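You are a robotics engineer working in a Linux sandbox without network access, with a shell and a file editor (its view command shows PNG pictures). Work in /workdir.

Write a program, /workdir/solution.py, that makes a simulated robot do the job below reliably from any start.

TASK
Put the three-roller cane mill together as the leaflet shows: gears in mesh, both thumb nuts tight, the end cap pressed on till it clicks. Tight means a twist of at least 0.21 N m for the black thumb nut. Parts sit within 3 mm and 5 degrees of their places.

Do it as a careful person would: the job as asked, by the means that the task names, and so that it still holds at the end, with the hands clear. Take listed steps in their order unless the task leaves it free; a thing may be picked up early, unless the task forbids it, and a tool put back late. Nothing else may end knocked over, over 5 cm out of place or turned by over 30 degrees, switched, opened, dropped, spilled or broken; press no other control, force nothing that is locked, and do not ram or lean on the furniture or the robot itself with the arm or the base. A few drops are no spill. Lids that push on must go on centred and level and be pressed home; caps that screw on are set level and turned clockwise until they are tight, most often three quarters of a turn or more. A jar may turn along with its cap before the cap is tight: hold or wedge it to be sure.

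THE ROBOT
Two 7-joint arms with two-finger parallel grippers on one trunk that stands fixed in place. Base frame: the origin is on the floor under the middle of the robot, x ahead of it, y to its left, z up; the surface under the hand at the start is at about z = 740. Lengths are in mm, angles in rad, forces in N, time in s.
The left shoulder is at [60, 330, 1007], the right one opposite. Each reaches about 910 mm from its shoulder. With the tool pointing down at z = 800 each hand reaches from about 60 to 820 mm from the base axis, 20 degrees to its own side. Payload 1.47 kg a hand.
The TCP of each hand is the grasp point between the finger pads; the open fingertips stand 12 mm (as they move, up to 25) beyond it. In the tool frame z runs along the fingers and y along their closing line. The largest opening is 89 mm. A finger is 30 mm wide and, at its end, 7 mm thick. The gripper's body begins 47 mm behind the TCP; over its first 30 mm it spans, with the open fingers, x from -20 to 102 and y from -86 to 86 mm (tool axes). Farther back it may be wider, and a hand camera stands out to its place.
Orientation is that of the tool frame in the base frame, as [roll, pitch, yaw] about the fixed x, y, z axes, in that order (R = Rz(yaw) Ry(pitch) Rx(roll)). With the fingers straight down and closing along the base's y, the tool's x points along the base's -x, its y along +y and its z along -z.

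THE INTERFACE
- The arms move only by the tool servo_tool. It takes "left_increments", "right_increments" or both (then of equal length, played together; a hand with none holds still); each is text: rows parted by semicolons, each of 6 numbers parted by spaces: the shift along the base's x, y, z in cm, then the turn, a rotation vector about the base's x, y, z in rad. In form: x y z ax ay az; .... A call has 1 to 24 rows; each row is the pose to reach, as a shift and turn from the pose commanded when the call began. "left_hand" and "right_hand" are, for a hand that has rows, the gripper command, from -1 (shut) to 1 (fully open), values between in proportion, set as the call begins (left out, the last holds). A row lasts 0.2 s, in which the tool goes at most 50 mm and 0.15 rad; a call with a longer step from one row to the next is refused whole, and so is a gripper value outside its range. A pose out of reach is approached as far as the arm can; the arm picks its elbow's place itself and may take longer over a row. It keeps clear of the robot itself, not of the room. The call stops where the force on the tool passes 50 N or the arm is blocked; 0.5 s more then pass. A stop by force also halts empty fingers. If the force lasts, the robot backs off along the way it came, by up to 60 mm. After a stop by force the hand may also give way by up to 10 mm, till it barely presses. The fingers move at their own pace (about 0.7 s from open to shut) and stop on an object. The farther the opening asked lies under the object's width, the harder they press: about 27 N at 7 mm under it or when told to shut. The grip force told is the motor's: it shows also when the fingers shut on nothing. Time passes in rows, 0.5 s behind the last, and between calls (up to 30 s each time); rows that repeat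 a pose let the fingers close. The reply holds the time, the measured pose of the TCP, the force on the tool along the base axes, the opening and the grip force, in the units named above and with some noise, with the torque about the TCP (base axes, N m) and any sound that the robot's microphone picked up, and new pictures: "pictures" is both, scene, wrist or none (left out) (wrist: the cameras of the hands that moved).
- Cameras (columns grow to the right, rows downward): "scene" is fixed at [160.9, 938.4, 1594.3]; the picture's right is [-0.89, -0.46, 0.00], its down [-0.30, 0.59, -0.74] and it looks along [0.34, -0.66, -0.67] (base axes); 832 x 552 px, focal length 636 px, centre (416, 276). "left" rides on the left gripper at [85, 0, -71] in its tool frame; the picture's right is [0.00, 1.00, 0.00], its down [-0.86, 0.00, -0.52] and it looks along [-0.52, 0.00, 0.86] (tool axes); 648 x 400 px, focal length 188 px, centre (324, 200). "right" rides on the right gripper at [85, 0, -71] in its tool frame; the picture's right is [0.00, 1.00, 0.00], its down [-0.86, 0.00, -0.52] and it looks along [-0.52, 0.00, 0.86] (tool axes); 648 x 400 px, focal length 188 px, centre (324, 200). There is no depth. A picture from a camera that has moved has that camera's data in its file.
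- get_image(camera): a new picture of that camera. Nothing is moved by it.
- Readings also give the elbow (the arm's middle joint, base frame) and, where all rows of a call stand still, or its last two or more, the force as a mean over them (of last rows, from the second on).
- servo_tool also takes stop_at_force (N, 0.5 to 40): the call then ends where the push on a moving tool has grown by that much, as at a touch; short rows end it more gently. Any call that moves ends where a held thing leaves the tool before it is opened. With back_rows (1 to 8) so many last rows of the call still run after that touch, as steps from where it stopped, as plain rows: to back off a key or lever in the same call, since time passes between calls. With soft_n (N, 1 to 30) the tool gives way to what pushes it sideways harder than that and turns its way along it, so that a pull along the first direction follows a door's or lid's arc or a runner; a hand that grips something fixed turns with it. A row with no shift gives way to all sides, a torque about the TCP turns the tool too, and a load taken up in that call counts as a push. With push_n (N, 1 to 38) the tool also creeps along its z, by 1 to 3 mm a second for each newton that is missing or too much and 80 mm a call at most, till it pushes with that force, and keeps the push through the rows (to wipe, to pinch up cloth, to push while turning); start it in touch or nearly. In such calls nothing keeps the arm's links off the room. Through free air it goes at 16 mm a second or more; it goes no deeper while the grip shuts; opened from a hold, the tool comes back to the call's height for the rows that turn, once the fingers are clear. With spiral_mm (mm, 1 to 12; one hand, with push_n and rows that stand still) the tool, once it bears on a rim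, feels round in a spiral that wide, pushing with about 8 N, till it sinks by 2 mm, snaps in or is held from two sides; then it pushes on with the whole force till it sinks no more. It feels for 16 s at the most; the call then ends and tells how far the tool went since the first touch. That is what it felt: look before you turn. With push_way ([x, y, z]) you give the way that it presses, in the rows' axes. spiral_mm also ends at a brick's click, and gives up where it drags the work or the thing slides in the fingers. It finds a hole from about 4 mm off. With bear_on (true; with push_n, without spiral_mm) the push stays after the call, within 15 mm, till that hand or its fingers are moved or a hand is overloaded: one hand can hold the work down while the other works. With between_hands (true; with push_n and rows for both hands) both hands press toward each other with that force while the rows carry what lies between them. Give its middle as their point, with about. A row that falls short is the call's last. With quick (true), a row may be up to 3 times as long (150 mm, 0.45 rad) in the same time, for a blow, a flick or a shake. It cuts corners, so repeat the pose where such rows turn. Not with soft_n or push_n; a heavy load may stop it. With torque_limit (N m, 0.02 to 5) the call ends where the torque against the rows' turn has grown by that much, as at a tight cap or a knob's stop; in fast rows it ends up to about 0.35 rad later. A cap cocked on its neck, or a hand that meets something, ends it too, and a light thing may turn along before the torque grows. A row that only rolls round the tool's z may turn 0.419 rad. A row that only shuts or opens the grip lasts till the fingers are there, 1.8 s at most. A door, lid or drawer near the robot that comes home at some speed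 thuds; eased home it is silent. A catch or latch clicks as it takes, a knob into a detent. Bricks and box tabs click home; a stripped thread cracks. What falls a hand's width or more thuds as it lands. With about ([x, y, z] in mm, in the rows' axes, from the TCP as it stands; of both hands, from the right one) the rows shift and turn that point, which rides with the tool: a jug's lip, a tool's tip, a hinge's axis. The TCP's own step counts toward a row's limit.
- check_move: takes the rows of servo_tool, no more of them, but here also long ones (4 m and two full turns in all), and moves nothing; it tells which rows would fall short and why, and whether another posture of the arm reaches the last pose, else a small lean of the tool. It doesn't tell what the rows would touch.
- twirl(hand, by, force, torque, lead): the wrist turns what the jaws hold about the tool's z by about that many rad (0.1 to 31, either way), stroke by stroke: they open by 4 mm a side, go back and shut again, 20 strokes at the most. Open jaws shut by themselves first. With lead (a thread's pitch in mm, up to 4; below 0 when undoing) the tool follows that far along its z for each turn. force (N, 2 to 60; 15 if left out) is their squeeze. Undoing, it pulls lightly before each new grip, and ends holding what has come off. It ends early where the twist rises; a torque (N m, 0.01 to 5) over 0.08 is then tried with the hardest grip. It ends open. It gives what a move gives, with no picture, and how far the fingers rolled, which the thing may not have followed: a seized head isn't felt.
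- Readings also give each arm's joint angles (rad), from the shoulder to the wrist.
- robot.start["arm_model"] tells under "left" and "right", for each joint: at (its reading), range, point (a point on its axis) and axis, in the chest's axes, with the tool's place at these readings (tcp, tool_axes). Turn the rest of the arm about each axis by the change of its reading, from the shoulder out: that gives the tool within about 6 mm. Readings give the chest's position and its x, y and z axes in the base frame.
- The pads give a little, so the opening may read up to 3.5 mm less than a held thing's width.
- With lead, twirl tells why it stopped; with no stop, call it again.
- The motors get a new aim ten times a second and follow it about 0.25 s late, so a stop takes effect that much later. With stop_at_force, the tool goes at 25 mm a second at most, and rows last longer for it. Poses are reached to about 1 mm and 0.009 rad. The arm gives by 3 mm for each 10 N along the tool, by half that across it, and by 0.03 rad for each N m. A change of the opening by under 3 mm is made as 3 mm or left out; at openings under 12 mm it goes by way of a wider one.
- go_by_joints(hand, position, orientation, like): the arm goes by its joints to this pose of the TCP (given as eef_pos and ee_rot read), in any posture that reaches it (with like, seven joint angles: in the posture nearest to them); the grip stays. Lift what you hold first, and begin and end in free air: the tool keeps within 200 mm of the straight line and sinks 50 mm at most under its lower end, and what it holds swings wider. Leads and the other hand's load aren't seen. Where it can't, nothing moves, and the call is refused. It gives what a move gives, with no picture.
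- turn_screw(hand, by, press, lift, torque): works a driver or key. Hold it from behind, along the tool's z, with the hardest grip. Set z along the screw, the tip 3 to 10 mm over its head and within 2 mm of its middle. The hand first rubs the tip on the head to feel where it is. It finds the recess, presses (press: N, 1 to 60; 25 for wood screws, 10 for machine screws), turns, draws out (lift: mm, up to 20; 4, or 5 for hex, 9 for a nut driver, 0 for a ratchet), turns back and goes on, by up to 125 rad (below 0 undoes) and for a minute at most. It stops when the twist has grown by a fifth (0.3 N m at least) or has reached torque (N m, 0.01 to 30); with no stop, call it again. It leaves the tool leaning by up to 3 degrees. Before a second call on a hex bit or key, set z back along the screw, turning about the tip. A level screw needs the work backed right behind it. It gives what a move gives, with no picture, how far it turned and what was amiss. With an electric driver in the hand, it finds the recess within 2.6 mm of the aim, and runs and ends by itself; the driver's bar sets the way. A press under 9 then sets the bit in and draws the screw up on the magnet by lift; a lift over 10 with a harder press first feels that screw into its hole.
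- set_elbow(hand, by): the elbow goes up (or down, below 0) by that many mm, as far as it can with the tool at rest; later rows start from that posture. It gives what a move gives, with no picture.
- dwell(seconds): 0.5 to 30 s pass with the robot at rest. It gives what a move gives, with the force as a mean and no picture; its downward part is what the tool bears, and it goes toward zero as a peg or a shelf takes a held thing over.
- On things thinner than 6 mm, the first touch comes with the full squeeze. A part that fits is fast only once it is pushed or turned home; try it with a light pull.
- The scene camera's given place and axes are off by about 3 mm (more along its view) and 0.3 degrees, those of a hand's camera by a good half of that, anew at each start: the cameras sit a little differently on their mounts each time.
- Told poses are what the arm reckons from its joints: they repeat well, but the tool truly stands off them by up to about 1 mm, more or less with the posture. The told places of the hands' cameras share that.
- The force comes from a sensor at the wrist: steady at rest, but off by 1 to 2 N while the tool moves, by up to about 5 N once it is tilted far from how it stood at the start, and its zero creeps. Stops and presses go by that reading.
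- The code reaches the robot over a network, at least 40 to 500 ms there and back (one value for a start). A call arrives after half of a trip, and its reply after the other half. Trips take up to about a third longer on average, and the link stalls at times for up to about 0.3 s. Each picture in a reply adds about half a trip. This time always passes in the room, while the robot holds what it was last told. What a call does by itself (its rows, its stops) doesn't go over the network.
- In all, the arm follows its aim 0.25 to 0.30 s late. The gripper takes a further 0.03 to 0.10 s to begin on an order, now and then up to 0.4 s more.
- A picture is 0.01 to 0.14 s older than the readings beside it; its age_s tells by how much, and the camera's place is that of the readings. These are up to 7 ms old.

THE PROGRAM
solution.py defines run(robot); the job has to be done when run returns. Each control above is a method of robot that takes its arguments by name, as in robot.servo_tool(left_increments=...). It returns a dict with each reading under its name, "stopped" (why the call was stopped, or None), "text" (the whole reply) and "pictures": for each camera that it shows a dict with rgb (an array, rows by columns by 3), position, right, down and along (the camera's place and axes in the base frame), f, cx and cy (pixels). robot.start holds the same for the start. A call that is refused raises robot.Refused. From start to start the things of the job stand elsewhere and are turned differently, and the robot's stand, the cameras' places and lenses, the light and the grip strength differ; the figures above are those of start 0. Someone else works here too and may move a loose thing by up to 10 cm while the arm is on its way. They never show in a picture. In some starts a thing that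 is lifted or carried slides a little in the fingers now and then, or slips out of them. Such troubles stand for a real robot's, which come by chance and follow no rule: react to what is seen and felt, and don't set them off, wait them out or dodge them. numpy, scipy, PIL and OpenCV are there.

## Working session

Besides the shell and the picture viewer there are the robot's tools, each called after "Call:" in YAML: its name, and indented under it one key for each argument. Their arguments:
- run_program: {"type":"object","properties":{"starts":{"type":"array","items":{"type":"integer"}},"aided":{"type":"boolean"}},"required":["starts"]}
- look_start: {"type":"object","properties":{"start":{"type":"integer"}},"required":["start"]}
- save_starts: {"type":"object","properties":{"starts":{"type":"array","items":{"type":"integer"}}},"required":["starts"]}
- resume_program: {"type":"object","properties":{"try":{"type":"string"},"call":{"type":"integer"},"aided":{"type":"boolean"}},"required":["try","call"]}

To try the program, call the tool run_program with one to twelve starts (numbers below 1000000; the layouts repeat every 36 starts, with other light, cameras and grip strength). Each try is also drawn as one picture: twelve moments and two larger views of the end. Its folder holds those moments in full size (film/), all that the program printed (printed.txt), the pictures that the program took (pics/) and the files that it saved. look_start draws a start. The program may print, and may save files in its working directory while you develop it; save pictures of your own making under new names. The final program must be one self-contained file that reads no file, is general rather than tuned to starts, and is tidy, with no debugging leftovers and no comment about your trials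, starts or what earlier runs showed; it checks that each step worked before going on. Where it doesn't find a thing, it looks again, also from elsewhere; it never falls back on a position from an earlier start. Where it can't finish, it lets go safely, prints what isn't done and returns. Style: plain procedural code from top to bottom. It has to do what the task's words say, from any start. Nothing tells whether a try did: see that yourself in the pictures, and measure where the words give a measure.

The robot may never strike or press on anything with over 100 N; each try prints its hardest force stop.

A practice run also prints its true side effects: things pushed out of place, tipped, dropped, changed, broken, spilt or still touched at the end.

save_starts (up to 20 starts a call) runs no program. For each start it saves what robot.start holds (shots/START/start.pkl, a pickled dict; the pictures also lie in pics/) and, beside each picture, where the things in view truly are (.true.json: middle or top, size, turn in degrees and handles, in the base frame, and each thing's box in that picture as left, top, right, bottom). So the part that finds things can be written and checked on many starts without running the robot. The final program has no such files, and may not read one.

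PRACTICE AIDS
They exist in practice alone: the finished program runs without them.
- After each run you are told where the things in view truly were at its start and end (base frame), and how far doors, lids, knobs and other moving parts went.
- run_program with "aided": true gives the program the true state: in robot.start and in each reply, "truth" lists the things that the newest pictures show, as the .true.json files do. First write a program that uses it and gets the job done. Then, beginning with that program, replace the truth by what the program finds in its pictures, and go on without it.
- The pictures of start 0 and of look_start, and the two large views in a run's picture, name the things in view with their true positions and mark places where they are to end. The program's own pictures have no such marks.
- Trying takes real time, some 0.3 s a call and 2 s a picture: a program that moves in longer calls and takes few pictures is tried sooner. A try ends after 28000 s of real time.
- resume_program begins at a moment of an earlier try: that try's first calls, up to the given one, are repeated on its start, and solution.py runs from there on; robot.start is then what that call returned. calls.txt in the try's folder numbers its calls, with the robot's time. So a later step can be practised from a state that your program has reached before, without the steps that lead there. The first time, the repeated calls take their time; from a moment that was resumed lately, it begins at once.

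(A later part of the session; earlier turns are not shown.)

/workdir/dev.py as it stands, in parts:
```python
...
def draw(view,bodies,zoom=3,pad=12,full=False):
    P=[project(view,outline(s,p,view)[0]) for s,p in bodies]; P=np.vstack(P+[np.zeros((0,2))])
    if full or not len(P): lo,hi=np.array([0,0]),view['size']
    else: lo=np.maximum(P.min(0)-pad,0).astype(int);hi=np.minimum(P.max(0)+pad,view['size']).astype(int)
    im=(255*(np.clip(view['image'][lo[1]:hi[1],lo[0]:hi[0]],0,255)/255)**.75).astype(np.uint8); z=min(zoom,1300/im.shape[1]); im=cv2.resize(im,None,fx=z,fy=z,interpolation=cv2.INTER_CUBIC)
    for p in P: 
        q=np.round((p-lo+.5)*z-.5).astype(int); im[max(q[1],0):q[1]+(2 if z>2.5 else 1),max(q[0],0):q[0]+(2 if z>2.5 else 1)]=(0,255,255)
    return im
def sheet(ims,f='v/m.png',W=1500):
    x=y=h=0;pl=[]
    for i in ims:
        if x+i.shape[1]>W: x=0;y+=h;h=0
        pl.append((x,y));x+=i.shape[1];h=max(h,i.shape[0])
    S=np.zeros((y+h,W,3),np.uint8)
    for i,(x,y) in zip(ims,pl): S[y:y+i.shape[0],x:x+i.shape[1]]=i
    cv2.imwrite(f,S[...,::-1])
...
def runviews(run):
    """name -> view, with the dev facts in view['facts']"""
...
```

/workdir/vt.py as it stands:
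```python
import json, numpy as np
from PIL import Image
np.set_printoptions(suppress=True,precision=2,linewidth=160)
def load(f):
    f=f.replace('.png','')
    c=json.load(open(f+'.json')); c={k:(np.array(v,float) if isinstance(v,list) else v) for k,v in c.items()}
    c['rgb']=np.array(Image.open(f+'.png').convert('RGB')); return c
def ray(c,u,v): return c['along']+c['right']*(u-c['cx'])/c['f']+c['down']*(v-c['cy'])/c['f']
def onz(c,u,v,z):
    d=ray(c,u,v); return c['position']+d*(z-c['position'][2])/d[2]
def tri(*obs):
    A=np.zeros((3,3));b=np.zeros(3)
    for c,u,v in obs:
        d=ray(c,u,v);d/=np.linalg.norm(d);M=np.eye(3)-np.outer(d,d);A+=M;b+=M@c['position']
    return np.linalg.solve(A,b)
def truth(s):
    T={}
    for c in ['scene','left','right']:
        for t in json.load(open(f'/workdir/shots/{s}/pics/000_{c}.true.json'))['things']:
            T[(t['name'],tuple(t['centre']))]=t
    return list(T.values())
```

```bash
cd /workdir; cat drops.py; ls runs | tail -30; ./lg 027_start3 'DROP|TRUTH|TROUBLE|GIVEUP|PERCHED|END|UNWOUND' 220 | head -80
```

```text
# ---- practice only: lets parts fall onto other things, to try the recovery
_fit_part, _assemble, _survey = fit_part, assemble, survey
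_dice, _dropped = [None], set()
PATIENCE = 5
_KIND = {'pale short roller':'pale roller','dark long roller':'dark roller','brass bush':'bush','yellow gear':'gear','aluminium pillar':'pillar','red bridge plate':'plate','mill crank':'crank','black thumb nut':'nut','green end cap':'cap'}
def fit_part(hand, kind, x):
    if _dice[0] is None: _dice[0] = np.random.default_rng(int(the_bed()['pose'][0, 3] * 100))
    d = _dice[0]; held = ARMS[hand]['held']
    if (kind, x) not in _dropped and d.random() < (0.2 if 'roller' in kind or kind in ('plate', 'pillar') else 0.6):
        _dropped.add((kind, x))
        bases = [t for t in THINGS if t['kind'] in ('rack', 'plate') and 'seat' not in t]
        base = bases[d.integers(len(bases))] if bases and d.random() < 0.25 else the_bed()
        half = SHAPES[base['kind']]['solids'][0]['half']
        for _ in range(30):
            target = apply(base['pose'], d.uniform(-1, 1, 3) * half * [1, 1, 0])
            part = tool(hand) @ held['grip']
            goal = frame(tool(hand)[:3, 3] + target - apply(part, SHAPES[kind]['middle']), tool(hand)[:3, :3])
            goal = shifted(goal, UP * (16 - clearance(laden_cloud(hand), [goal], grown(height_map(), 14))[0]))
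            if solve_joints(hand, [goal])[1][0] and spare_reach(hand, goal) > 10:
                travel(hand, goal); ARMS[hand]['held'] = None
                follow(hand, [tool(hand)] * 3, opening=gap(hand) + 20)
                note('DROP', kind, base['kind'], apply(inv(base['pose']), target), goal)
                NOW['dropped'] = kind
                raise RuntimeError('let fall: ' + kind)
    _dropped.add((kind, x))
    _fit_part(hand, kind, x)
def survey(views):
    try: _survey(views)
    finally:
        if 'dropped' in NOW:
            seen_ = {(u['name'], *u['centre']): u for T in NOW.get('truths', [])[-13:] for u in T or [] if _KIND.get(u['name']) == NOW['dropped']}
            bed = the_bed()['pose']
            note('TRUTH', NOW['dropped'], [(apply(inv(bed), u['centre']).round().tolist(), u['tilt']) for u in seen_.values()], 'believed', [(apply(inv(bed), middle_of(t)).round().tolist(), round(np.degrees(lean_of(t['pose']))), 'perched' in t) for t in loose() if t['kind'] == NOW['dropped']])
_look = look
def look(hand):
    v = _look(hand); NOW.setdefault('truths', []).append(NOW.get('truth')); NOW['truths'] = NOW['truths'][-4:]; return v
def assemble(views):
    for _ in range(4):
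        _assemble(views); views = []
        if not next_step() or NOW['faults']: return
        kind, x = open_seats(next_step())[0]
        note('GIVEUP', kind, x); print('GIVEUP', kind, x)
        if 'roller' in kind or kind == 'plate': return
        next_step().remove((kind, x)); COUNTS[kind] = COUNTS.get(kind, 1) - 1
        for t in loose():
            if 'perched' in t: forget(t)
025_start48
025_start49
025_start51
025_start52
025_start53
025_start54
025_start55
025_start57
025_start58
025_start65
026_start38
026_start53
026_start59
026_start60
026_start61
026_start63
026_start65
026_start66
026_start67
026_start68
026_start69
026_start71
027_start13
027_start18
027_start21
027_start25
027_start3
027_start33
027_start5
027_start8
  29.6 #8 UNWOUND right <460.3 -520.1 1067.4|-179.9 -0.0 -25.5> [-0.4,-0.1,-0.0,1.9,0.0,1.4,0.0] None
 394.0 #179 DROP bush bed [-114.49,-16.48,0.0] <550.9 -12.4 909.5|179.7 0.2 -74.9>
 394.0 #179 TROUBLE let fall: bush
 494.1 #219 PERCHED bush [550.0,-12.0,868.0] <544.3 -7.5 850.7|23.1 4.8 41.5> like 0.58 False
 494.1 #219 TRUTH bush [([-113.0,-15.0,118.0],0),([1.0,0.0,105.0],0),([226.0,-156.0,10.0],0)] believed [([226.0,-157.0,10.0],0,False),([-112.0,-13.0,120.0],24,True)]
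 612.9 #269 DROP bush bed [-44.56,45.25,0.0] <487.5 56.3 914.9|-179.8 -0.0 -135.0>
 612.9 #269 TROUBLE let fall: bush
 646.9 #281 TRUTH bush [([-47.0,0.0,106.0],0),([1.0,0.0,106.0],0),([-46.0,98.0,11.0],180)] believed [([-46.0,97.0,11.0],180,False)]
 726.7 #312 TROUBLE the left arm fell short
 743.2 #316 TROUBLE it found no way there; nothing moved
 743.2 #316 TROUBLE it found no way there; nothing moved
 743.2 #316 GIVEUP bush 48
 743.2 #316 TROUBLE it found no way there; nothing moved
 743.2 #316 TROUBLE it found no way there; nothing moved
 743.2 #316 TROUBLE it found no way there; nothing moved
 743.2 #316 TROUBLE it found no way there; nothing moved
 743.2 #316 TROUBLE it found no way there; nothing moved
 743.2 #316 GIVEUP nut -118
 743.2 #316 TROUBLE it found no way there; nothing moved
 743.2 #316 TROUBLE it found no way there; nothing moved
 743.2 #316 TROUBLE it found no way there; nothing moved
 743.2 #316 TROUBLE it found no way there; nothing moved
 743.2 #316 TROUBLE it found no way there; nothing moved
 743.2 #316 GIVEUP nut 118
 743.2 #316 TROUBLE it found no way there; nothing moved
 747.9 #317 UNWOUND left <460.0 519.9 1067.0|-180.0 -0.0 25.3> [-0.4,-0.1,0.0,1.9,0.0,1.4,0.0] None
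 849.3 #358 TRUTH bush [([-47.0,0.0,105.0],0),([1.0,1.0,105.0],0),([357.0,52.0,10.0],0)] believed []
 941.7 #399 DROP gear bed [-36.9,-11.89,0.0] <544.8 66.3 934.6|-179.9 -0.1 -54.0>
 941.7 #399 TROUBLE let fall: gear
1016.6 #426 UNWOUND left <460.6 519.9 1067.0|-180.0 -0.1 25.4> [-0.5,-0.1,0.0,1.9,0.0,1.4,0.0] None
1033.0 #434 TRUTH gear [([-32.0,-206.0,5.0],0),([48.0,2.0,121.0],1),([-437.0,-145.0,5.0],0)] believed [([-437.0,-145.0,6.0],0,False),([-33.0,-207.0,6.0],0,False)]
1153.6 #494 DROP gear bed [62.01,9.03,0.0] <522.4 163.4 913.7|179.9 -0.2 -30.2>
1153.6 #494 TROUBLE let fall: gear
1231.4 #525 TRUTH gear [([120.0,83.0,6.0],180),([49.0,2.0,122.0],2),([-47.0,0.0,123.0],0)] believed [([119.0,83.0,5.0],0,False)]
1321.7 #564 DROP crank rack [-14.76,-5.23,0.0] <642.6 383.0 814.7|179.9 -5.1 -4.4>
1321.7 #564 TROUBLE let fall: crank
1425.5 #603 PERCHED crank [886.0,78.0,748.0] <898.2 116.8 686.7|-66.6 -56.1 -152.8> like 0.00 False
1437.8 #609 PERCHED crank [661.0,396.0,772.0] <663.3 391.8 689.5|-19.0 -77.2 15.9> like 0.23 False
1452.3 #615 PERCHED crank [823.0,423.0,892.0] <818.8 397.2 819.1|39.4 -49.1 51.1> like 0.44 False
1452.3 #615 TRUTH crank [([265.0,-90.0,19.0],113)] believed [([292.0,-319.0,138.0],60,True)]
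1458.4 #617 TROUBLE the crank is not where it was
1558.5 #653 PERCHED crank [871.0,243.0,856.0] <818.2 213.2 919.8|96.7 66.6 94.6> like 0.23 False
1569.6 #659 PERCHED crank [850.0,12.0,802.0] <858.1 -35.9 820.9|41.8 34.1 136.0> like 0.09 False
1581.5 #665 PERCHED crank [880.0,81.0,748.0] <897.9 112.6 694.3|35.1 -40.1 -69.5> like 0.00 False
1581.5 #665 TRUTH crank [([264.0,-90.0,20.0],113)] believed []
1581.5 #665 TROUBLE no crank is found
1691.1 #703 PERCHED crank [874.0,240.0,838.0] <828.5 226.3 874.8|37.3 24.2 52.3> like 0.17 False
1703.3 #709 PERCHED crank [670.0,402.0,778.0] <614.0 369.3 788.9|-119.3 1.3 18.0> like 0.26 False
1718.2 #715 PERCHED crank [907.0,60.0,772.0] <967.7 83.7 748.7|-164.5 -43.4 -168.3> like 0.00 False
1718.2 #715 TRUTH crank [([264.0,-91.0,20.0],113)] believed [([730.0,-397.0,13.0],90,False)]
1733.0 #718 TROUBLE the crank is not where it was
1785.1 #736 UNWOUND right <460.2 -519.5 1066.8|180.0 -0.2 -25.4> [-0.4,-0.1,0.0,1.9,0.0,1.4,0.0] None
1844.6 #758 PERCHED crank [862.0,63.0,748.0] <805.1 63.9 789.0|175.9 50.6 -19.8> like 0.15 False
1857.4 #764 PERCHED crank [661.0,399.0,778.0] <630.7 428.0 701.3|-95.7 -63.5 -69.5> like 0.25 False
1871.5 #770 PERCHED crank [574.0,366.0,772.0] <653.1 408.7 789.0|-112.2 9.3 -161.9> like 0.37 False
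1871.5 #770 TRUTH crank [([264.0,-91.0,19.0],113)] believed []
1871.5 #770 TROUBLE no crank is found
1871.5 #770 GIVEUP crank 0
1886.9 #772 END ['a cap is not fitted']
```

```bash
cd /workdir; ./lg 027_start3 . 260 | awk '{n=substr($2,2)+0; if (n>=298 && n<=318) print}' | grep -v GIVEUP | uniq | head -60; grep -E " #(30[5-9]|31[0-7]) .*follow" runs/027_start3/log.txt | grep -o "#[0-9]* \|q \[[^]]*\]" | paste - - 
```

```text
 695.2 #299 L 28 <334.5 82.5 868.1|180.0 0.1 -41.9> err [0.75,-0.68,0.37] F [0.5,0.5,-0.3] op 60.50 0.00  
 695.2 #300 find bush [((0.59),[387.0,20.0,756.0],1),((0.58),[387.0,20.0,756.0],1)]
 695.2 #300 STEP bush 48 cost 12.44 left 4.00 <386.6 20.4 755.8|-1.7 89.2 43.2>
 695.2 #300 travel left heights [128,124,118,109]
 704.1 #302 L 26 <335.8 -28.2 842.6|-179.9 -0.6 44.8> err [-0.12,0.32,-0.15] F [0.0,0.5,0.1] op 46.40 0.10  
 704.1 #303 view 1 bush <386.4 20.8 756.3|2.5 89.7 47.1> [-0.26,0.33,0.48] like 0.62 1.00
 708.5 #304 L 6 <398.5 33.2 807.9|179.9 -0.4 44.6> err [-0.3,0.19,-0.1] F [0.4,0.5,0.1] op 46.40 0.00  
 708.5 #305 view 2 bush <386.4 20.8 755.9|-0.3 89.6 44.3> [0.02,-0.0,-0.36] like 0.76 0.94
 716.3 #306 L 11 <398.7 33.0 768.9|179.9 -0.4 44.6> err [-0.1,0.01,0.16] F [0.4,0.5,-0.1] op 46.40 0.00  
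 717.4 #307 L 2 <399.0 33.1 769.1|179.9 -0.2 44.5> err [0.2,0.11,0.36] F [0.0,0.3,0.0] op 31.70 22.50  
 717.4 #308 held fresh bush change [-0.3,0.04,0.12] [0.01,0.18,-0.0] share 0.65 edges 0.55
 718.8 #309 L 3 <399.9 32.8 780.7|179.9 -0.2 44.6> err [0.9,-0.3,-0.4] F [0.3,0.3,-1.1] op 31.70 22.40  
 718.8 #309 SPOT bush <390.8 30.2 744.5|0.0 24.1 -45.0> <387.5 33.5 765.7|-180.0 -65.5 -45.1>
 718.8 #309 travel left heights [47,72,85,80,66,49,47,44,51]
 725.9 #311 L 28 <398.3 22.1 782.0|168.9 -60.6 -32.1> err [10.62,-11.22,-8.65] F [0.2,-0.2,-0.9] op 31.70 21.60  
 726.7 #312 L 2 <396.7 23.2 783.4|170.7 -61.1 -34.2> err [9.02,-10.12,-7.25] F [0.5,0.7,-0.9] op 31.70 21.50  
 726.7 #312 TROUBLE the left arm fell short
 728.7 #313 L 7 <395.8 23.0 813.7|170.5 -61.2 -34.0> err [-0.9,-0.2,0.3] F [0.0,0.0,-1.3] op 31.70 21.80  
 728.7 #313 travel left heights [74,45,43,44,44,44,45,45,45,44,80,137,190,236,275,304,327]
 743.2 #316 L 56 <460.1 519.4 1067.0|-179.8 -0.3 25.6> err [0.0,-0.7,0.0] F [0.3,0.5,-0.9] op 31.70 22.00  
 743.2 #316 TROUBLE it found no way there; nothing moved
 747.9 #317 UNWOUND left <460.0 519.9 1067.0|-180.0 -0.0 25.3> [-0.4,-0.1,0.0,1.9,0.0,1.4,0.0] None
 747.9 #317 SPOT bush <473.2 454.3 744.5|0.0 24.1 -105.0> <474.4 458.8 765.7|-180.0 -65.5 -105.1>
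 747.9 #317 travel left heights [327,262,198,134,72,49,51,51,50,47,43]
#306 	q [0.1, 0.4, 0.6, 2.3, -0.4, 0.6, 1.8]
#307 	q [0.1, 0.4, 0.6, 2.3, -0.4, 0.6, 1.8]
#309 	q [0.1, 0.3, 0.6, 2.3, -0.4, 0.6, 1.8]
#311 	q [-1.0, 1.3, 1.2, 2.7, -3.1, 0.8, 1.8]
#312 	q [-1.1, 1.5, 1.1, 2.7, -3.1, 0.8, 1.5]
#313 	q [-1.1, 1.5, 1.2, 2.7, -2.9, 0.8, 1.5]
#316 	q [-2.0, 0.6, 2.0, 1.9, -0.6, 1.5, 0.5]
```

```bash
cd /workdir; ./lg 027_start8 'DROP|TRUTH|TROUBLE|GIVEUP|PERCHED|END|UNWOUND' 200 | head -80
```

```text
 399.1 #156 DROP bush bed [-61.49,-11.41,0.0] <553.7 64.2 929.3|179.7 -0.1 -74.9>
 399.1 #156 TROUBLE let fall: bush
 506.5 #193 PERCHED bush [805.0,147.0,784.0] <822.1 137.7 779.3|97.8 -9.5 -92.5> like 0.40 False
 522.3 #199 PERCHED bush [349.0,-69.0,754.0] <350.7 -75.1 772.6|160.2 35.9 -112.1> like 0.06 True
 541.2 #206 PERCHED bush [817.0,279.0,808.0] <838.0 273.0 799.3|84.5 -73.6 -91.1> like 0.31 False
 541.2 #206 TRUTH bush [([339.0,152.0,10.0],0),([510.0,-16.0,10.0],0),([-147.0,-466.0,14.0],83)] believed [([510.0,-16.0,11.0],0,False),([339.0,152.0,11.0],0,False)]
 655.4 #247 TROUBLE no bush is found
 761.7 #284 PERCHED bush [928.0,42.0,748.0] <939.7 33.3 768.6|118.7 -12.0 175.2> like 0.00 False
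 774.0 #290 PERCHED bush [802.0,147.0,784.0] <821.8 138.6 778.8|95.6 53.9 -85.0> like 0.45 False
 774.0 #290 TRUTH bush [([-48.0,0.0,105.0],0),([-0.0,-1.0,105.0],0),([-146.0,-467.0,14.0],83)] believed [([-7.0,-274.0,38.0],93,True)]
 781.5 #292 TROUBLE the bush is not where it was
 888.0 #330 PERCHED bush [958.0,438.0,820.0] <951.3 423.5 803.3|55.9 -67.7 43.5> like 0.00 False
 899.8 #336 PERCHED bush [811.0,147.0,778.0] <821.3 140.5 780.6|92.4 -54.6 -93.8> like 0.39 False
 915.6 #342 PERCHED bush [919.0,405.0,850.0] <912.4 422.7 838.7|-89.5 -19.8 -174.3> like 0.00 False
 915.6 #342 TRUTH bush [([-49.0,0.0,106.0],0),([-1.0,-0.0,106.0],0),([-146.0,-466.0,15.0],83)] believed []
 915.6 #342 TROUBLE no bush is found
1022.6 #379 PERCHED bush [805.0,147.0,784.0] <821.1 138.0 787.8|94.9 -17.6 -95.9> like 0.36 False
1038.0 #385 PERCHED bush [817.0,285.0,814.0] <836.1 270.6 796.4|-88.0 -1.4 79.9> like 0.32 False
1054.2 #391 PERCHED bush [352.0,-69.0,754.0] <365.8 -59.1 730.8|-68.7 -6.8 98.2> like 0.09 False
1054.2 #391 TRUTH bush [([-49.0,0.0,106.0],0),([-1.0,-1.0,106.0],0),([-146.0,-467.0,15.0],83)] believed []
1054.2 #391 TROUBLE no bush is found
1165.8 #429 PERCHED bush [955.0,228.0,748.0] <950.1 202.6 771.9|55.7 66.2 -31.8> like 0.00 False
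1179.1 #435 PERCHED bush [958.0,459.0,820.0] <978.6 437.6 800.4|-107.9 -36.8 -166.1> like 0.00 False
1191.0 #441 PERCHED bush [802.0,147.0,778.0] <821.5 138.4 777.4|90.0 -21.5 -90.2> like 0.42 False
1191.0 #441 TRUTH bush [([-48.0,0.0,105.0],0),([-0.0,-1.0,105.0],0),([-146.0,-466.0,14.0],83)] believed []
1191.0 #441 TROUBLE no bush is found
1191.0 #441 GIVEUP bush 48
1228.4 #452 TRUTH bush [([-49.0,-0.0,106.0],0),([-1.0,-1.0,106.0],0),([-146.0,-467.0,15.0],83)] believed []
1261.0 #463 DROP nut bed [17.31,-35.44,0.0] <571.4 143.1 935.5|179.9 0.3 -75.2>
1261.0 #463 TROUBLE let fall: nut
1292.9 #474 TRUTH nut [([21.0,-28.0,35.0],50),([-188.0,-168.0,7.0],0)] believed [([-188.0,-168.0,7.0],0,False),([-447.0,353.0,16.0],90,False)]
1555.0 #522 TROUBLE the right arm fell short
1583.8 #532 TRUTH nut [([22.0,-28.0,35.0],53),([-119.0,1.0,115.0],0)] believed [([-449.0,351.0,16.0],90,False)]
1595.7 #535 TROUBLE the right arm fell short
1699.3 #571 PERCHED nut [565.0,150.0,778.0] <559.1 143.8 771.8|-30.8 48.9 13.4> like 0.60 False
1699.3 #571 TRUTH nut [([21.0,-27.0,35.0],53),([-119.0,1.0,115.0],0)] believed [([22.0,-27.0,36.0],56,True)]
1706.7 #573 TROUBLE the nut can be neither taken nor slid
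1813.0 #610 PERCHED nut [958.0,318.0,814.0] <954.4 322.1 808.5|-41.3 -31.1 -177.2> like 0.00 False
1825.5 #616 PERCHED nut [952.0,474.0,814.0] <942.7 487.2 786.7|-86.7 -6.2 -169.7> like 0.00 False
1837.5 #622 PERCHED nut [880.0,66.0,778.0] <892.0 105.2 774.1|-98.8 -23.4 157.3> like 0.00 False
1837.5 #622 TRUTH nut [([22.0,-27.0,34.0],53),([-119.0,1.0,114.0],0)] believed []
1837.5 #622 TROUBLE no nut is found
1898.6 #641 UNWOUND right <459.9 -520.7 1066.8|179.7 -0.0 -25.6> [-0.4,-0.1,0.0,1.9,-0.0,1.4,0.0] None
1962.0 #664 PERCHED nut [886.0,111.0,748.0] <880.7 89.0 769.2|-123.1 58.2 131.2> like 0.00 False
1974.3 #670 PERCHED nut [565.0,147.0,778.0] <559.3 143.5 770.5|-24.4 50.9 24.1> like 0.58 False
1974.3 #670 TRUTH nut [([21.0,-27.0,35.0],53),([-119.0,1.0,115.0],0)] believed [([22.0,-27.0,35.0],55,True)]
1981.7 #672 TROUBLE the nut can be neither taken nor slid
1981.7 #672 GIVEUP nut 118
2014.6 #683 TRUTH nut [([21.0,-28.0,35.0],53),([-119.0,1.0,115.0],0)] believed []
2049.2 #696 DROP gear bed [48.98,-43.9,0.0] <577.5 176.3 914.2|179.9 -0.3 -69.1>
2049.2 #696 TROUBLE let fall: gear
2081.6 #707 TRUTH gear [([46.0,-82.0,6.0],180),([-342.0,53.0,6.0],0),([-367.0,-50.0,6.0],0)] believed [([-368.0,-50.0,5.0],0,False),([-343.0,53.0,6.0],0,False),([46.0,-82.0,6.0],0,False)]
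2283.7 #792 DROP gear bed [4.86,47.63,-0.0] <489.3 126.6 932.9|-179.9 0.3 120.3>
2283.7 #792 TROUBLE let fall: gear
2316.9 #803 TRUTH gear [([10.0,109.0,6.0],0),([47.0,0.0,122.0],1),([-47.0,1.0,123.0],0)] believed [([10.0,110.0,6.0],0,False)]
2406.1 #839 TROUBLE the crank slipped out of the fingers
2437.9 #851 TRUTH gear [([-1.0,-1.0,123.0],0),([47.0,1.0,122.0],1),([-48.0,-0.0,123.0],0)] believed []
2475.4 #863 DROP crank bed [-50.55,-27.57,0.0] <560.2 101.2 953.8|179.9 -5.2 108.6>
2475.4 #863 TROUBLE let fall: crank
2506.2 #874 TRUTH crank [([-49.0,-90.0,14.0],106)] believed [([-51.0,-93.0,16.0],90,False)]
2540.9 #885 TROUBLE the crank slipped out of the fingers
2658.3 #925 PERCHED crank [832.0,42.0,802.0] <804.5 90.6 767.5|-22.2 -6.5 -42.6> like 0.12 False
2673.2 #931 PERCHED crank [568.0,144.0,778.0] <573.8 136.6 698.3|-18.9 -72.5 77.6> like 0.31 False
2688.3 #937 PERCHED crank [490.0,18.0,772.0] <511.5 45.2 768.4|-3.5 16.1 -129.1> like 0.59 False
2688.3 #937 TRUTH crank [([-123.0,77.0,40.0],17)] believed [([-124.0,75.0,41.0],17,True)]
2898.6 #1014 DROP cap bed [-3.63,-17.4,0.0] <556.4 120.1 939.9|179.9 -0.3 -45.0>
2898.6 #1014 TROUBLE let fall: cap
2931.2 #1025 TRUTH cap [] believed [([-233.0,-210.0,8.0],0,False)]
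2950.8 #1031 TROUBLE the cap lies otherwise than it seemed
2982.3 #1042 TRUTH cap [] believed [([-232.0,-210.0,11.0],87,False)]
3038.6 #1063 UNWOUND right <460.0 -520.0 1067.5|-179.9 -0.1 -25.5> [-0.5,-0.1,0.0,1.9,0.0,1.4,-0.0] None
3087.1 #1082 GIVEUP cap 0
3097.5 #1085 END []
```

```bash
cd /workdir; for s in 5 13 21; do echo == $s; ./lg 027_start$s 'DROP|TRUTH|TROUBLE|GIVEUP|END|SLIDE|BLOCKED' 190 | uniq; done
```

```text
== 5
  78.5 #25 DROP dark roller bed [127.72,-46.04,0.0] <599.9 258.7 889.7|-179.9 -28.5 -0.0>
  78.5 #25 TROUBLE let fall: dark roller
 109.8 #37 TRUTH dark roller [([128.0,-47.0,84.0],0)] believed [([133.0,-48.0,70.0],0,False)]
 128.2 #43 TROUBLE the fingers met something beside the dark roller
 156.7 #54 TRUTH dark roller [([127.0,-47.0,84.0],0)] believed [([134.0,-47.0,71.0],0,False)]
 172.8 #60 TROUBLE the fingers met something beside the dark roller
 201.5 #71 TRUTH dark roller [([128.0,-47.0,84.0],0)] believed [([128.0,-46.0,72.0],0,False)]
 217.7 #77 TROUBLE the fingers met something beside the dark roller
 246.2 #88 TRUTH dark roller [([127.0,-47.0,84.0],0)] believed [([125.0,-46.0,72.0],0,False)]
 246.2 #88 SLIDE dark roller <600.0 256.1 741.7|0.0 0.0 -15.0> [0.0,45.0,0.0] left
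 265.7 #93 GIVEUP dark roller 0
 272.8 #96 END ['a dark roller is not fitted','a pale roller is not fitted','a pale roller is not fitted','a pillar is not fitted','a pillar is not fitted','a plate is not fitted','a bush is
== 13
  78.7 #25 DROP dark roller bed [138.78,25.79,0.0] <506.0 369.2 975.5|180.0 -0.1 -59.6>
  78.7 #25 TROUBLE let fall: dark roller
 109.3 #37 TRUTH dark roller [([220.0,-7.0,22.0],90)] believed [([218.0,-8.0,23.0],91,False)]
 167.0 #67 DROP pale roller bed [0.49,-8.64,0.0] <535.4 229.7 951.8|-180.0 -0.0 -15.3>
 167.0 #67 TROUBLE let fall: pale roller
 261.3 #104 TRUTH pale roller [([-11.0,85.0,31.0],105),([-48.0,0.0,74.0],0)] believed [([-11.0,83.0,33.0],105,True)]
 599.2 #269 DROP plate bed [-24.49,2.91,0.0] <523.4 205.3 936.9|-179.8 0.1 90.9>
 599.2 #269 TROUBLE let fall: plate
 627.4 #280 TRUTH plate [([-41.0,84.0,7.0],180)] believed [([-41.0,83.0,6.0],0,False)]
 637.0 #283 BLOCKED plate None
 637.0 #283 SLIDE plate <442.4 191.0 740.4|0.0 0.0 86.5> [-27.72,-11.48,0.0] right
 751.2 #326 DROP bush rack [-49.29,-16.05,0.0] <630.7 450.4 811.7|-179.9 -0.0 -105.0>
 751.2 #326 TROUBLE let fall: bush
 846.1 #365 TRUTH bush [([225.0,-96.0,29.0],0),([329.0,126.0,11.0],0),([210.0,75.0,11.0],0)] believed [([210.0,74.0,11.0],0,False),([329.0,125.0,11.0],0,False),([224.0,-98.0,32.0],23,True)]
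 952.1 #412 TROUBLE the bush slipped out of the fingers
 984.3 #425 TRUTH bush [([202.0,77.0,11.0],0),([329.0,125.0,11.0],0),([0.0,0.0,106.0],0)] believed [([330.0,124.0,12.0],0,False),([203.0,76.0,11.0],0,False)]
1491.6 #532 DROP gear bed [-86.11,30.79,-0.0] <492.7 144.6 912.0|179.9 -0.0 -40.9>
1491.6 #532 TROUBLE let fall: gear
1520.0 #543 TRUTH gear [([-312.0,-27.0,6.0],0),([-99.0,78.0,6.0],180),([-400.0,-58.0,6.0],0)] believed [([-312.0,-29.0,6.0],0,False),([-400.0,-58.0,6.0],0,False),([-100.0,77.0,6.0],0,False)]
1763.9 #659 DROP crank bed [112.61,-13.35,-0.0] <544.5 368.0 925.6|180.0 -0.2 87.9>
1763.9 #659 TROUBLE let fall: crank
1874.0 #702 TRUTH crank [([122.0,-49.0,22.0],91)] believed [([120.0,-50.0,30.0],69,True)]
1899.1 #710 TROUBLE the fingers missed the crank
1931.0 #722 TRUTH crank [([123.0,-48.0,22.0],91)] believed [([123.0,-50.0,32.0],69,True)]
1951.4 #730 TROUBLE the fingers missed the crank
1983.2 #742 TRUTH crank [([123.0,-49.0,22.0],91)] believed [([124.0,-51.0,34.0],69,True)]
2001.5 #749 TROUBLE the fingers missed the crank
2033.4 #761 TRUTH crank [([123.0,-49.0,22.0],90)] believed [([121.0,-53.0,36.0],69,True)]
2033.4 #761 SLIDE crank <524.3 375.9 774.3|68.5 9.3 1.7> [83.15,-34.44,0.0] left
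2044.0 #764 TROUBLE the crank is not where it was
2044.0 #764 GIVEUP crank 0
2075.0 #776 TRUTH crank [([123.0,-49.0,22.0],90)] believed []
2097.7 #786 TROUBLE the cap slipped out of the fingers
2127.3 #798 TRUTH crank [([123.0,-49.0,22.0],90)] believed []
2134.0 #800 BLOCKED cap None
2134.0 #800 SLIDE cap <593.8 281.4 756.1|-180.0 -0.0 180.0> [21.21,21.21,0.0] left
2157.9 #804 TROUBLE the cap is not where it was
2194.4 #817 TRUTH crank [([123.0,-49.0,22.0],90)] believed []
2201.0 #819 BLOCKED cap None
2201.0 #819 SLIDE cap <593.8 281.3 756.1|-180.0 -0.0 180.0> [21.21,21.21,0.0] left
2224.6 #823 TROUBLE the cap is not where it was
2261.0 #836 TRUTH crank [([123.0,-49.0,22.0],90)] believed []
2268.0 #838 BLOCKED cap None
2268.0 #838 SLIDE cap <593.8 281.3 756.1|-180.0 -0.0 180.0> [21.21,21.21,0.0] left
2291.8 #842 TROUBLE the cap is not where it was
2327.8 #855 TRUTH crank [([123.0,-49.0,22.0],90)] believed []
2334.4 #857 BLOCKED cap None
2334.4 #857 SLIDE cap <594.0 281.3 756.1|-180.0 -0.0 180.0> [21.21,21.21,0.0] left
2358.3 #861 TROUBLE the cap is not where it was
2358.3 #861 GIVEUP cap 0
2372.4 #865 END []
== 21
 395.5 #157 DROP bush bed [34.92,-11.11,0.0] <560.6 276.9 936.4|-179.8 -0.2 -45.1>
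 395.5 #157 TROUBLE let fall: bush
 427.3 #168 TRUTH bush [([20.0,-99.0,11.0],180),([126.0,178.0,11.0],0),([223.0,93.0,11.0],0)] believed [([223.0,94.0,11.0],0,False),([127.0,179.0,12.0],0,False),([16.0,-97.0,11.0],0,False)]
 568.9 #218 DROP bush bed [-47.73,-9.48,0.0] <558.4 194.2 929.2|-180.0 -0.0 -15.3>
 568.9 #218 TROUBLE let fall: bush
 673.2 #255 TRUTH bush [([228.0,63.0,14.0],90),([-51.0,-157.0,22.0],180),([-0.0,-0.0,105.0],0)] believed [([228.0,64.0,16.0],90,False),([-50.0,-157.0,13.0],9,True)]
 699.5 #265 TROUBLE the bush slipped out of the fingers
 734.4 #277 TRUTH bush [([228.0,63.0,14.0],90),([-94.0,-127.0,10.0],180),([-0.0,-0.0,105.0],0)] believed [([229.0,64.0,16.0],90,False),([-94.0,-125.0,10.0],0,False)]
 831.4 #311 GIVEUP bush -48
 965.0 #360 TRUTH bush [([225.0,73.0,11.0],0),([-230.0,29.0,16.0],90),([-0.0,-0.0,106.0],0)] believed [([-230.0,29.0,16.0],90,False),([226.0,73.0,12.0],0,False)]
1050.6 #391 DROP nut rack [-1.76,15.63,0.0] <592.6 546.9 801.4|-179.9 0.1 -119.7>
1050.6 #391 TROUBLE let fall: nut
1164.0 #429 TRUTH nut [([307.0,-31.0,25.0],0),([-124.0,-91.0,7.0],0)] believed [([-123.0,-91.0,7.0],0,False),([306.0,-31.0,23.0],10,True)]
1725.4 #536 DROP gear bed [-86.13,-21.01,0.0] <570.2 156.1 913.5|-179.9 -0.0 71.7>
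1725.4 #536 TROUBLE let fall: gear
1817.5 #568 TRUTH gear [([-19.0,-80.0,6.0],0),([46.0,-1.0,123.0],0),([-389.0,31.0,6.0],0)] believed [([-389.0,31.0,6.0],0,False),([-19.0,-80.0,6.0],0,False)]
1905.6 #605 TROUBLE the gear slipped out of the fingers
1996.2 #637 TRUTH gear [([-179.0,-74.0,6.0],0),([46.0,-1.0,123.0],0),([-49.0,0.0,122.0],1)] believed [([-178.0,-74.0,6.0],0,False)]
2085.1 #673 DROP crank bed [-48.04,9.04,-0.0] <543.7 220.2 953.3|-179.7 -5.2 82.8>
2085.1 #673 TROUBLE let fall: crank
2181.6 #706 TRUTH crank [([33.0,209.0,14.0],87)] believed [([33.0,209.0,13.0],90,False)]
2208.1 #712 TROUBLE the fingers met something beside the crank
2306.1 #745 TRUTH crank [([33.0,209.0,14.0],87)] believed [([33.0,208.0,15.0],90,False)]
2342.7 #753 TROUBLE the fingers met something beside the crank
2434.1 #785 TRUTH crank [([33.0,209.0,13.0],87)] believed [([33.0,209.0,13.0],90,False)]
2460.2 #791 TROUBLE the fingers met something beside the crank
2560.2 #825 TRUTH crank [([33.0,209.0,14.0],87)] believed [([33.0,209.0,13.0],90,False)]
2560.2 #825 SLIDE crank <334.0 341.3 755.6|90.0 1.8 -56.2> [10.61,-10.61,0.0] right
2594.5 #832 GIVEUP crank 0
2683.7 #863 TRUTH crank [([23.0,198.0,13.0],87)] believed [([24.0,199.0,13.0],90,False)]
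2769.4 #894 DROP cap bed [-8.06,-47.22,0.0] <595.9 234.6 912.7|179.6 0.1 -45.0>
2769.4 #894 TROUBLE let fall: cap
2862.5 #925 TRUTH cap [] believed [([126.0,-206.0,8.0],0,False)]
2877.7 #927 BLOCKED cap None
2877.7 #927 SLIDE cap <755.4 367.2 740.1|0.0 0.0 -0.0> [-65.0,0.0,0.0] left
2890.0 #929 TROUBLE the cap is not where it was
2990.3 #962 TRUTH cap [] believed [([124.0,-206.0,8.0],0,False)]
3005.1 #964 BLOCKED cap None
3005.1 #964 SLIDE cap <747.2 368.0 752.7|-180.0 86.6 -180.0> [-30.0,-0.01,0.0] left
3010.9 #966 TROUBLE the cap is not where it was
3108.1 #999 TRUTH cap [] believed [([-673.0,-307.0,10.0],90,False)]
3126.6 #1002 TROUBLE the cap is not where it was
3126.6 #1002 GIVEUP cap 0
3134.9 #1004 END []
```

```bash
cd /workdir; ./lr 027_start13 798 805 220 'find|resurvey'; ls runs/027_start13/ | grep -E "fit_(79[89]|80[0-5])"; ./lr 027_start21 706 713 220 'find|resurvey';  ls runs/027_start21/ | grep -E "fit_(70[6-9]|71[0-3])"; cat dev.py | head -70
```

```text
2127.3 #798 mill <526.9 229.7 740.4|0.0 0.0 88.1> moved [0.01,-0.17,0.21] share 0.70 edges 0.56
2127.3 #798 SURVEY lacks []
2127.3 #798 TRUTH crank [([123.0,-49.0,22.0],90)] believed []
2127.3 #798 travel left heights [319,290,262,235,208]
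2134.0 #799 L 18 <511.3 291.6 931.5|-179.9 0.1 -5.1> err [0.62,0.4,-0.04] F [-0.4,0.4,0.5] op 59.70 0.00  
2134.0 #800 view 1 cap <593.8 281.4 756.1|-180.0 -0.0 180.0> [-0.34,-1.24,15.87] like 0.83 0.99
2134.0 #800 BLOCKED cap None
2134.0 #800 SLIDE cap <593.8 281.4 756.1|-180.0 -0.0 180.0> [21.21,21.21,0.0] left
2134.0 #800 travel left heights [192,190,178,169,165,158]
2153.7 #802 L 36 <603.3 286.8 895.6|-179.9 -28.5 -150.1> err [0.21,0.03,0.81] F [-0.3,0.0,0.8] op 0.00 22.50  
2157.9 #803 L 11 <602.5 286.2 809.8|180.0 -28.5 -150.1> err [-0.59,-0.57,-0.15] F [-0.5,-0.2,0.5] op 0.00 22.30  
2157.9 #804 view 1 cap <593.5 282.0 740.0|0.0 0.0 0.0> [-0.23,0.55,-16.08] like 0.00 None
2157.9 #804 TROUBLE the cap is not where it was
2159.8 #805 L 2 <602.5 286.1 809.8|180.0 -28.5 -150.1> err [0.0,-0.1,0.0] F [-0.6,0.1,0.5] op 20.10 0.00  
fit_800_left_pick.jpg
fit_804_left_pick.jpg
2181.6 #706 mill <549.1 242.4 740.3|0.0 0.0 89.8> moved [0.2,0.13,-0.3] share 0.62 edges 0.57
2181.6 #706 SURVEY lacks ['bush']
2181.6 #706 TRUTH crank [([33.0,209.0,14.0],87)] believed [([33.0,209.0,13.0],90,False)]
2181.6 #706 STEP crank 0 cost 31.84 left 4.25 <333.8 340.8 755.9|90.0 2.1 -56.0>
2181.6 #706 travel left heights [240,223,204,184,164,166,167]
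2197.6 #708 L 44 <433.6 264.5 841.1|180.0 0.1 -145.9> err [0.49,-0.49,0.65] F [0.8,-0.8,0.1] op 38.00 0.00  
2197.6 #709 view 1 crank <335.1 340.6 756.4|90.0 1.8 -56.4> [1.23,-0.2,0.53] like 0.53 0.67
2202.8 #710 L 8 <361.4 216.4 812.0|177.8 29.7 -147.5> err [-0.39,0.19,-0.25] F [0.6,-1.0,-0.1] op 38.00 0.00  
2202.8 #711 view 2 crank <334.7 341.1 755.5|90.0 2.0 -56.3> [-0.41,0.5,-0.87] like 0.65 0.78
2208.1 #712 L 12 <361.6 216.6 769.4|177.9 29.7 -147.5> err [-0.1,-0.14,1.38] F [0.4,-0.5,0.8] op 38.00 0.00 TOUCH12
2208.1 #712 TROUBLE the fingers met something beside the crank
2210.5 #713 L 7 <361.7 216.9 799.2|177.9 29.7 -147.5> err [0.1,0.3,-0.2] F [0.6,-1.0,-0.4] op 38.00 0.00  
2210.5 #713 travel left heights [72,99,139,178,215,254,296]
fit_709_left_pick.jpg
fit_711_left_pick.jpg
# offline harness: loads the program's sources
import os
os.environ['OMP_NUM_THREADS']=os.environ['OPENBLAS_NUM_THREADS']='1'
import glob,pickle,json,time,sys
from vt import load,truth
for _f in sorted(glob.glob('/workdir/src/*.py')): exec(compile(open(_f).read(),_f,'exec'))
np.set_printoptions(suppress=True,precision=2,linewidth=170)
KIND={'red mill bed':'bed','pale short roller':'pale roller','dark long roller':'dark roller','brass bush':'bush','yellow gear':'gear','aluminium pillar':'pillar','red bridge plate':'plate','mill crank':'crank','black thumb nut':'nut','green end cap':'cap','wooden rest block':'block'}
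def setup(s):
    st=pickle.load(open(f'/workdir/shots/{s}/start.pkl','rb'))
    for h in HANDS: learn_arm(h,st); calibrate(h,st['pictures'][h],st)
    return st
def told(pic): return frame(pic['position'],Rotation.from_matrix(np.c_[pic['right'],pic['down'],pic['along']]).as_matrix())
def old_view(pic,h,op,tool=None):
    tool=told(pic)@inv(ARMS[h].get('told mount',ARMS[h]['mount'])) if tool is None else tool
    return dict(make_view(pic,tool@ARMS[h]['mount']),tool=tool,hand=[(hand_screen(op),tool)])
def pview(f,op=88.8):
    return old_view(load(f),'left' if 'left' in f.split('/')[-1] else 'right',op)
def draw(view,bodies,zoom=3,pad=12,full=False):
    P=[project(view,outline(s,p,view)[0]) for s,p in bodies]; P=np.vstack(P+[np.zeros((0,2))])
    if full or not len(P): lo,hi=np.array([0,0]),view['size']
    else: lo=np.maximum(P.min(0)-pad,0).astype(int);hi=np.minimum(P.max(0)+pad,view['size']).astype(int)
    im=(255*(np.clip(view['image'][lo[1]:hi[1],lo[0]:hi[0]],0,255)/255)**.75).astype(np.uint8); z=min(zoom,1300/im.shape[1]); im=cv2.resize(im,None,fx=z,fy=z,interpolation=cv2.INTER_CUBIC)
    for p in P: 
        q=np.round((p-lo+.5)*z-.5).astype(int); im[max(q[1],0):q[1]+(2 if z>2.5 else 1),max(q[0],0):q[0]+(2 if z>2.5 else 1)]=(0,255,255)
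    return im
def sheet(ims,f='v/m.png',W=1500):
    x=y=h=0;pl=[]
    for i in ims:
        if x+i.shape[1]>W: x=0;y+=h;h=0
        pl.append((x,y));x+=i.shape[1];h=max(h,i.shape[0])
    S=np.zeros((y+h,W,3),np.uint8)
    for i,(x,y) in zip(ims,pl): S[y:y+i.shape[0],x:x+i.shape[1]]=i
    cv2.imwrite(f,S[...,::-1])
def ortho(view,z=TABLE,res=1.5,x=(150,1000),y=(-450,900)):
    X,Y=np.meshgrid(np.arange(*x,res),np.arange(*y,res),indexing='ij')
    return sample(view['image'],project(view,np.dstack([X,Y,X*0+z])))
def true_things(s,T=None):
    out=[]
    for t in (T or truth(s)):
        k=KIND[t['name']]; c=np.array(t['centre'],float); y=np.radians(t['yaw'])
        if k=='crank': p=upright(*c,y)@frame(turn=(0,np.radians(t['tilt']),0))@frame((-58,0,-31))
        elif t['tilt']>45: p=None
        else: p=upright(c[0],c[1],t['foot_top_z'][0],y)
        out.append(dict(kind=k,pose=p,centre=c,yaw=y,tilt=t['tilt']))
    return out
def runviews(run):
    """name -> view, with the dev facts in view['facts']"""
    d=glob.glob(f'/workdir/runs/{run}*')[0] if not os.path.isdir(f'/workdir/runs/{run}') else f'/workdir/runs/{run}'
    facts=[]
    with open(d+'/views.pkl','rb') as f:
        while True:
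            try: facts.append(pickle.load(f))
            except EOFError: break
    pics=[p for p in sorted(glob.glob(d+'/pics/*.png'),key=lambda p:int(p.split('/')[-1].split('_')[0])) if '/000_' not in p and 'scene' not in p]
    out={}
    for a,p in zip(facts,pics[len(pics)-len(facts):]):
        h=a['hand']; ARMS.setdefault(h,{}).update({'mount':a['mount']@a['error'],'told mount':a['mount']} if 'error' in a else {'mount':a['mount'],'told mount':frame((85,0,-70.6),a['mount'][:3,:3])})
        v=old_view(load(p),h,a['opening'],a.get('tool')); v['name']=a['name']; v['facts']=a; v['file']=p
        if a['held']: v['hand'].append((SHAPES[a['held']['kind']],v['tool']@a['held']['grip']))
        out[int(a['name'].split('_')[0])]=v
    return out
def crop(v,box,z=4,g=.6):
    im=cv2.imread(v['file'])[...,::-1][box[1]:box[3],box[0]:box[2]]
    return cv2.resize((255*(im/255)**g).astype(np.uint8),None,fx=z,fy=z,interpolation=cv2.INTER_CUBIC)
def samp(lines,counts=None):
    if counts is None: counts=[max(2,int(norm(np.diff(l,axis=0),axis=1).sum()/1.0)) for l in lines]
    P,W=zip(*[along_lines([l],norm(np.diff(l,axis=0),axis=1).sum()/n) for l,n in zip(lines,counts)])
    return np.vstack(P),np.vstack(W),counts
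def gfit2(build,par,sig,items,rng=(4,3,3,2,2,1.5,1.5,1),zoom=4,show=True):
```

```bash
cd /workdir; cat > t.py <<'E'
from dev import *
V=runviews('027_start13'); W=runviews('027_start21')
ims=[draw(V[800],[],zoom=1.1,full=True),draw(V[804],[],zoom=1.1,full=True)]
ims+=[cv2.imread('runs/027_start21/fit_%s_left_pick.jpg'%n)[...,::-1] for n in (709,711)]
sheet(ims)
E
./py t.py
```

```text
(no output)
```

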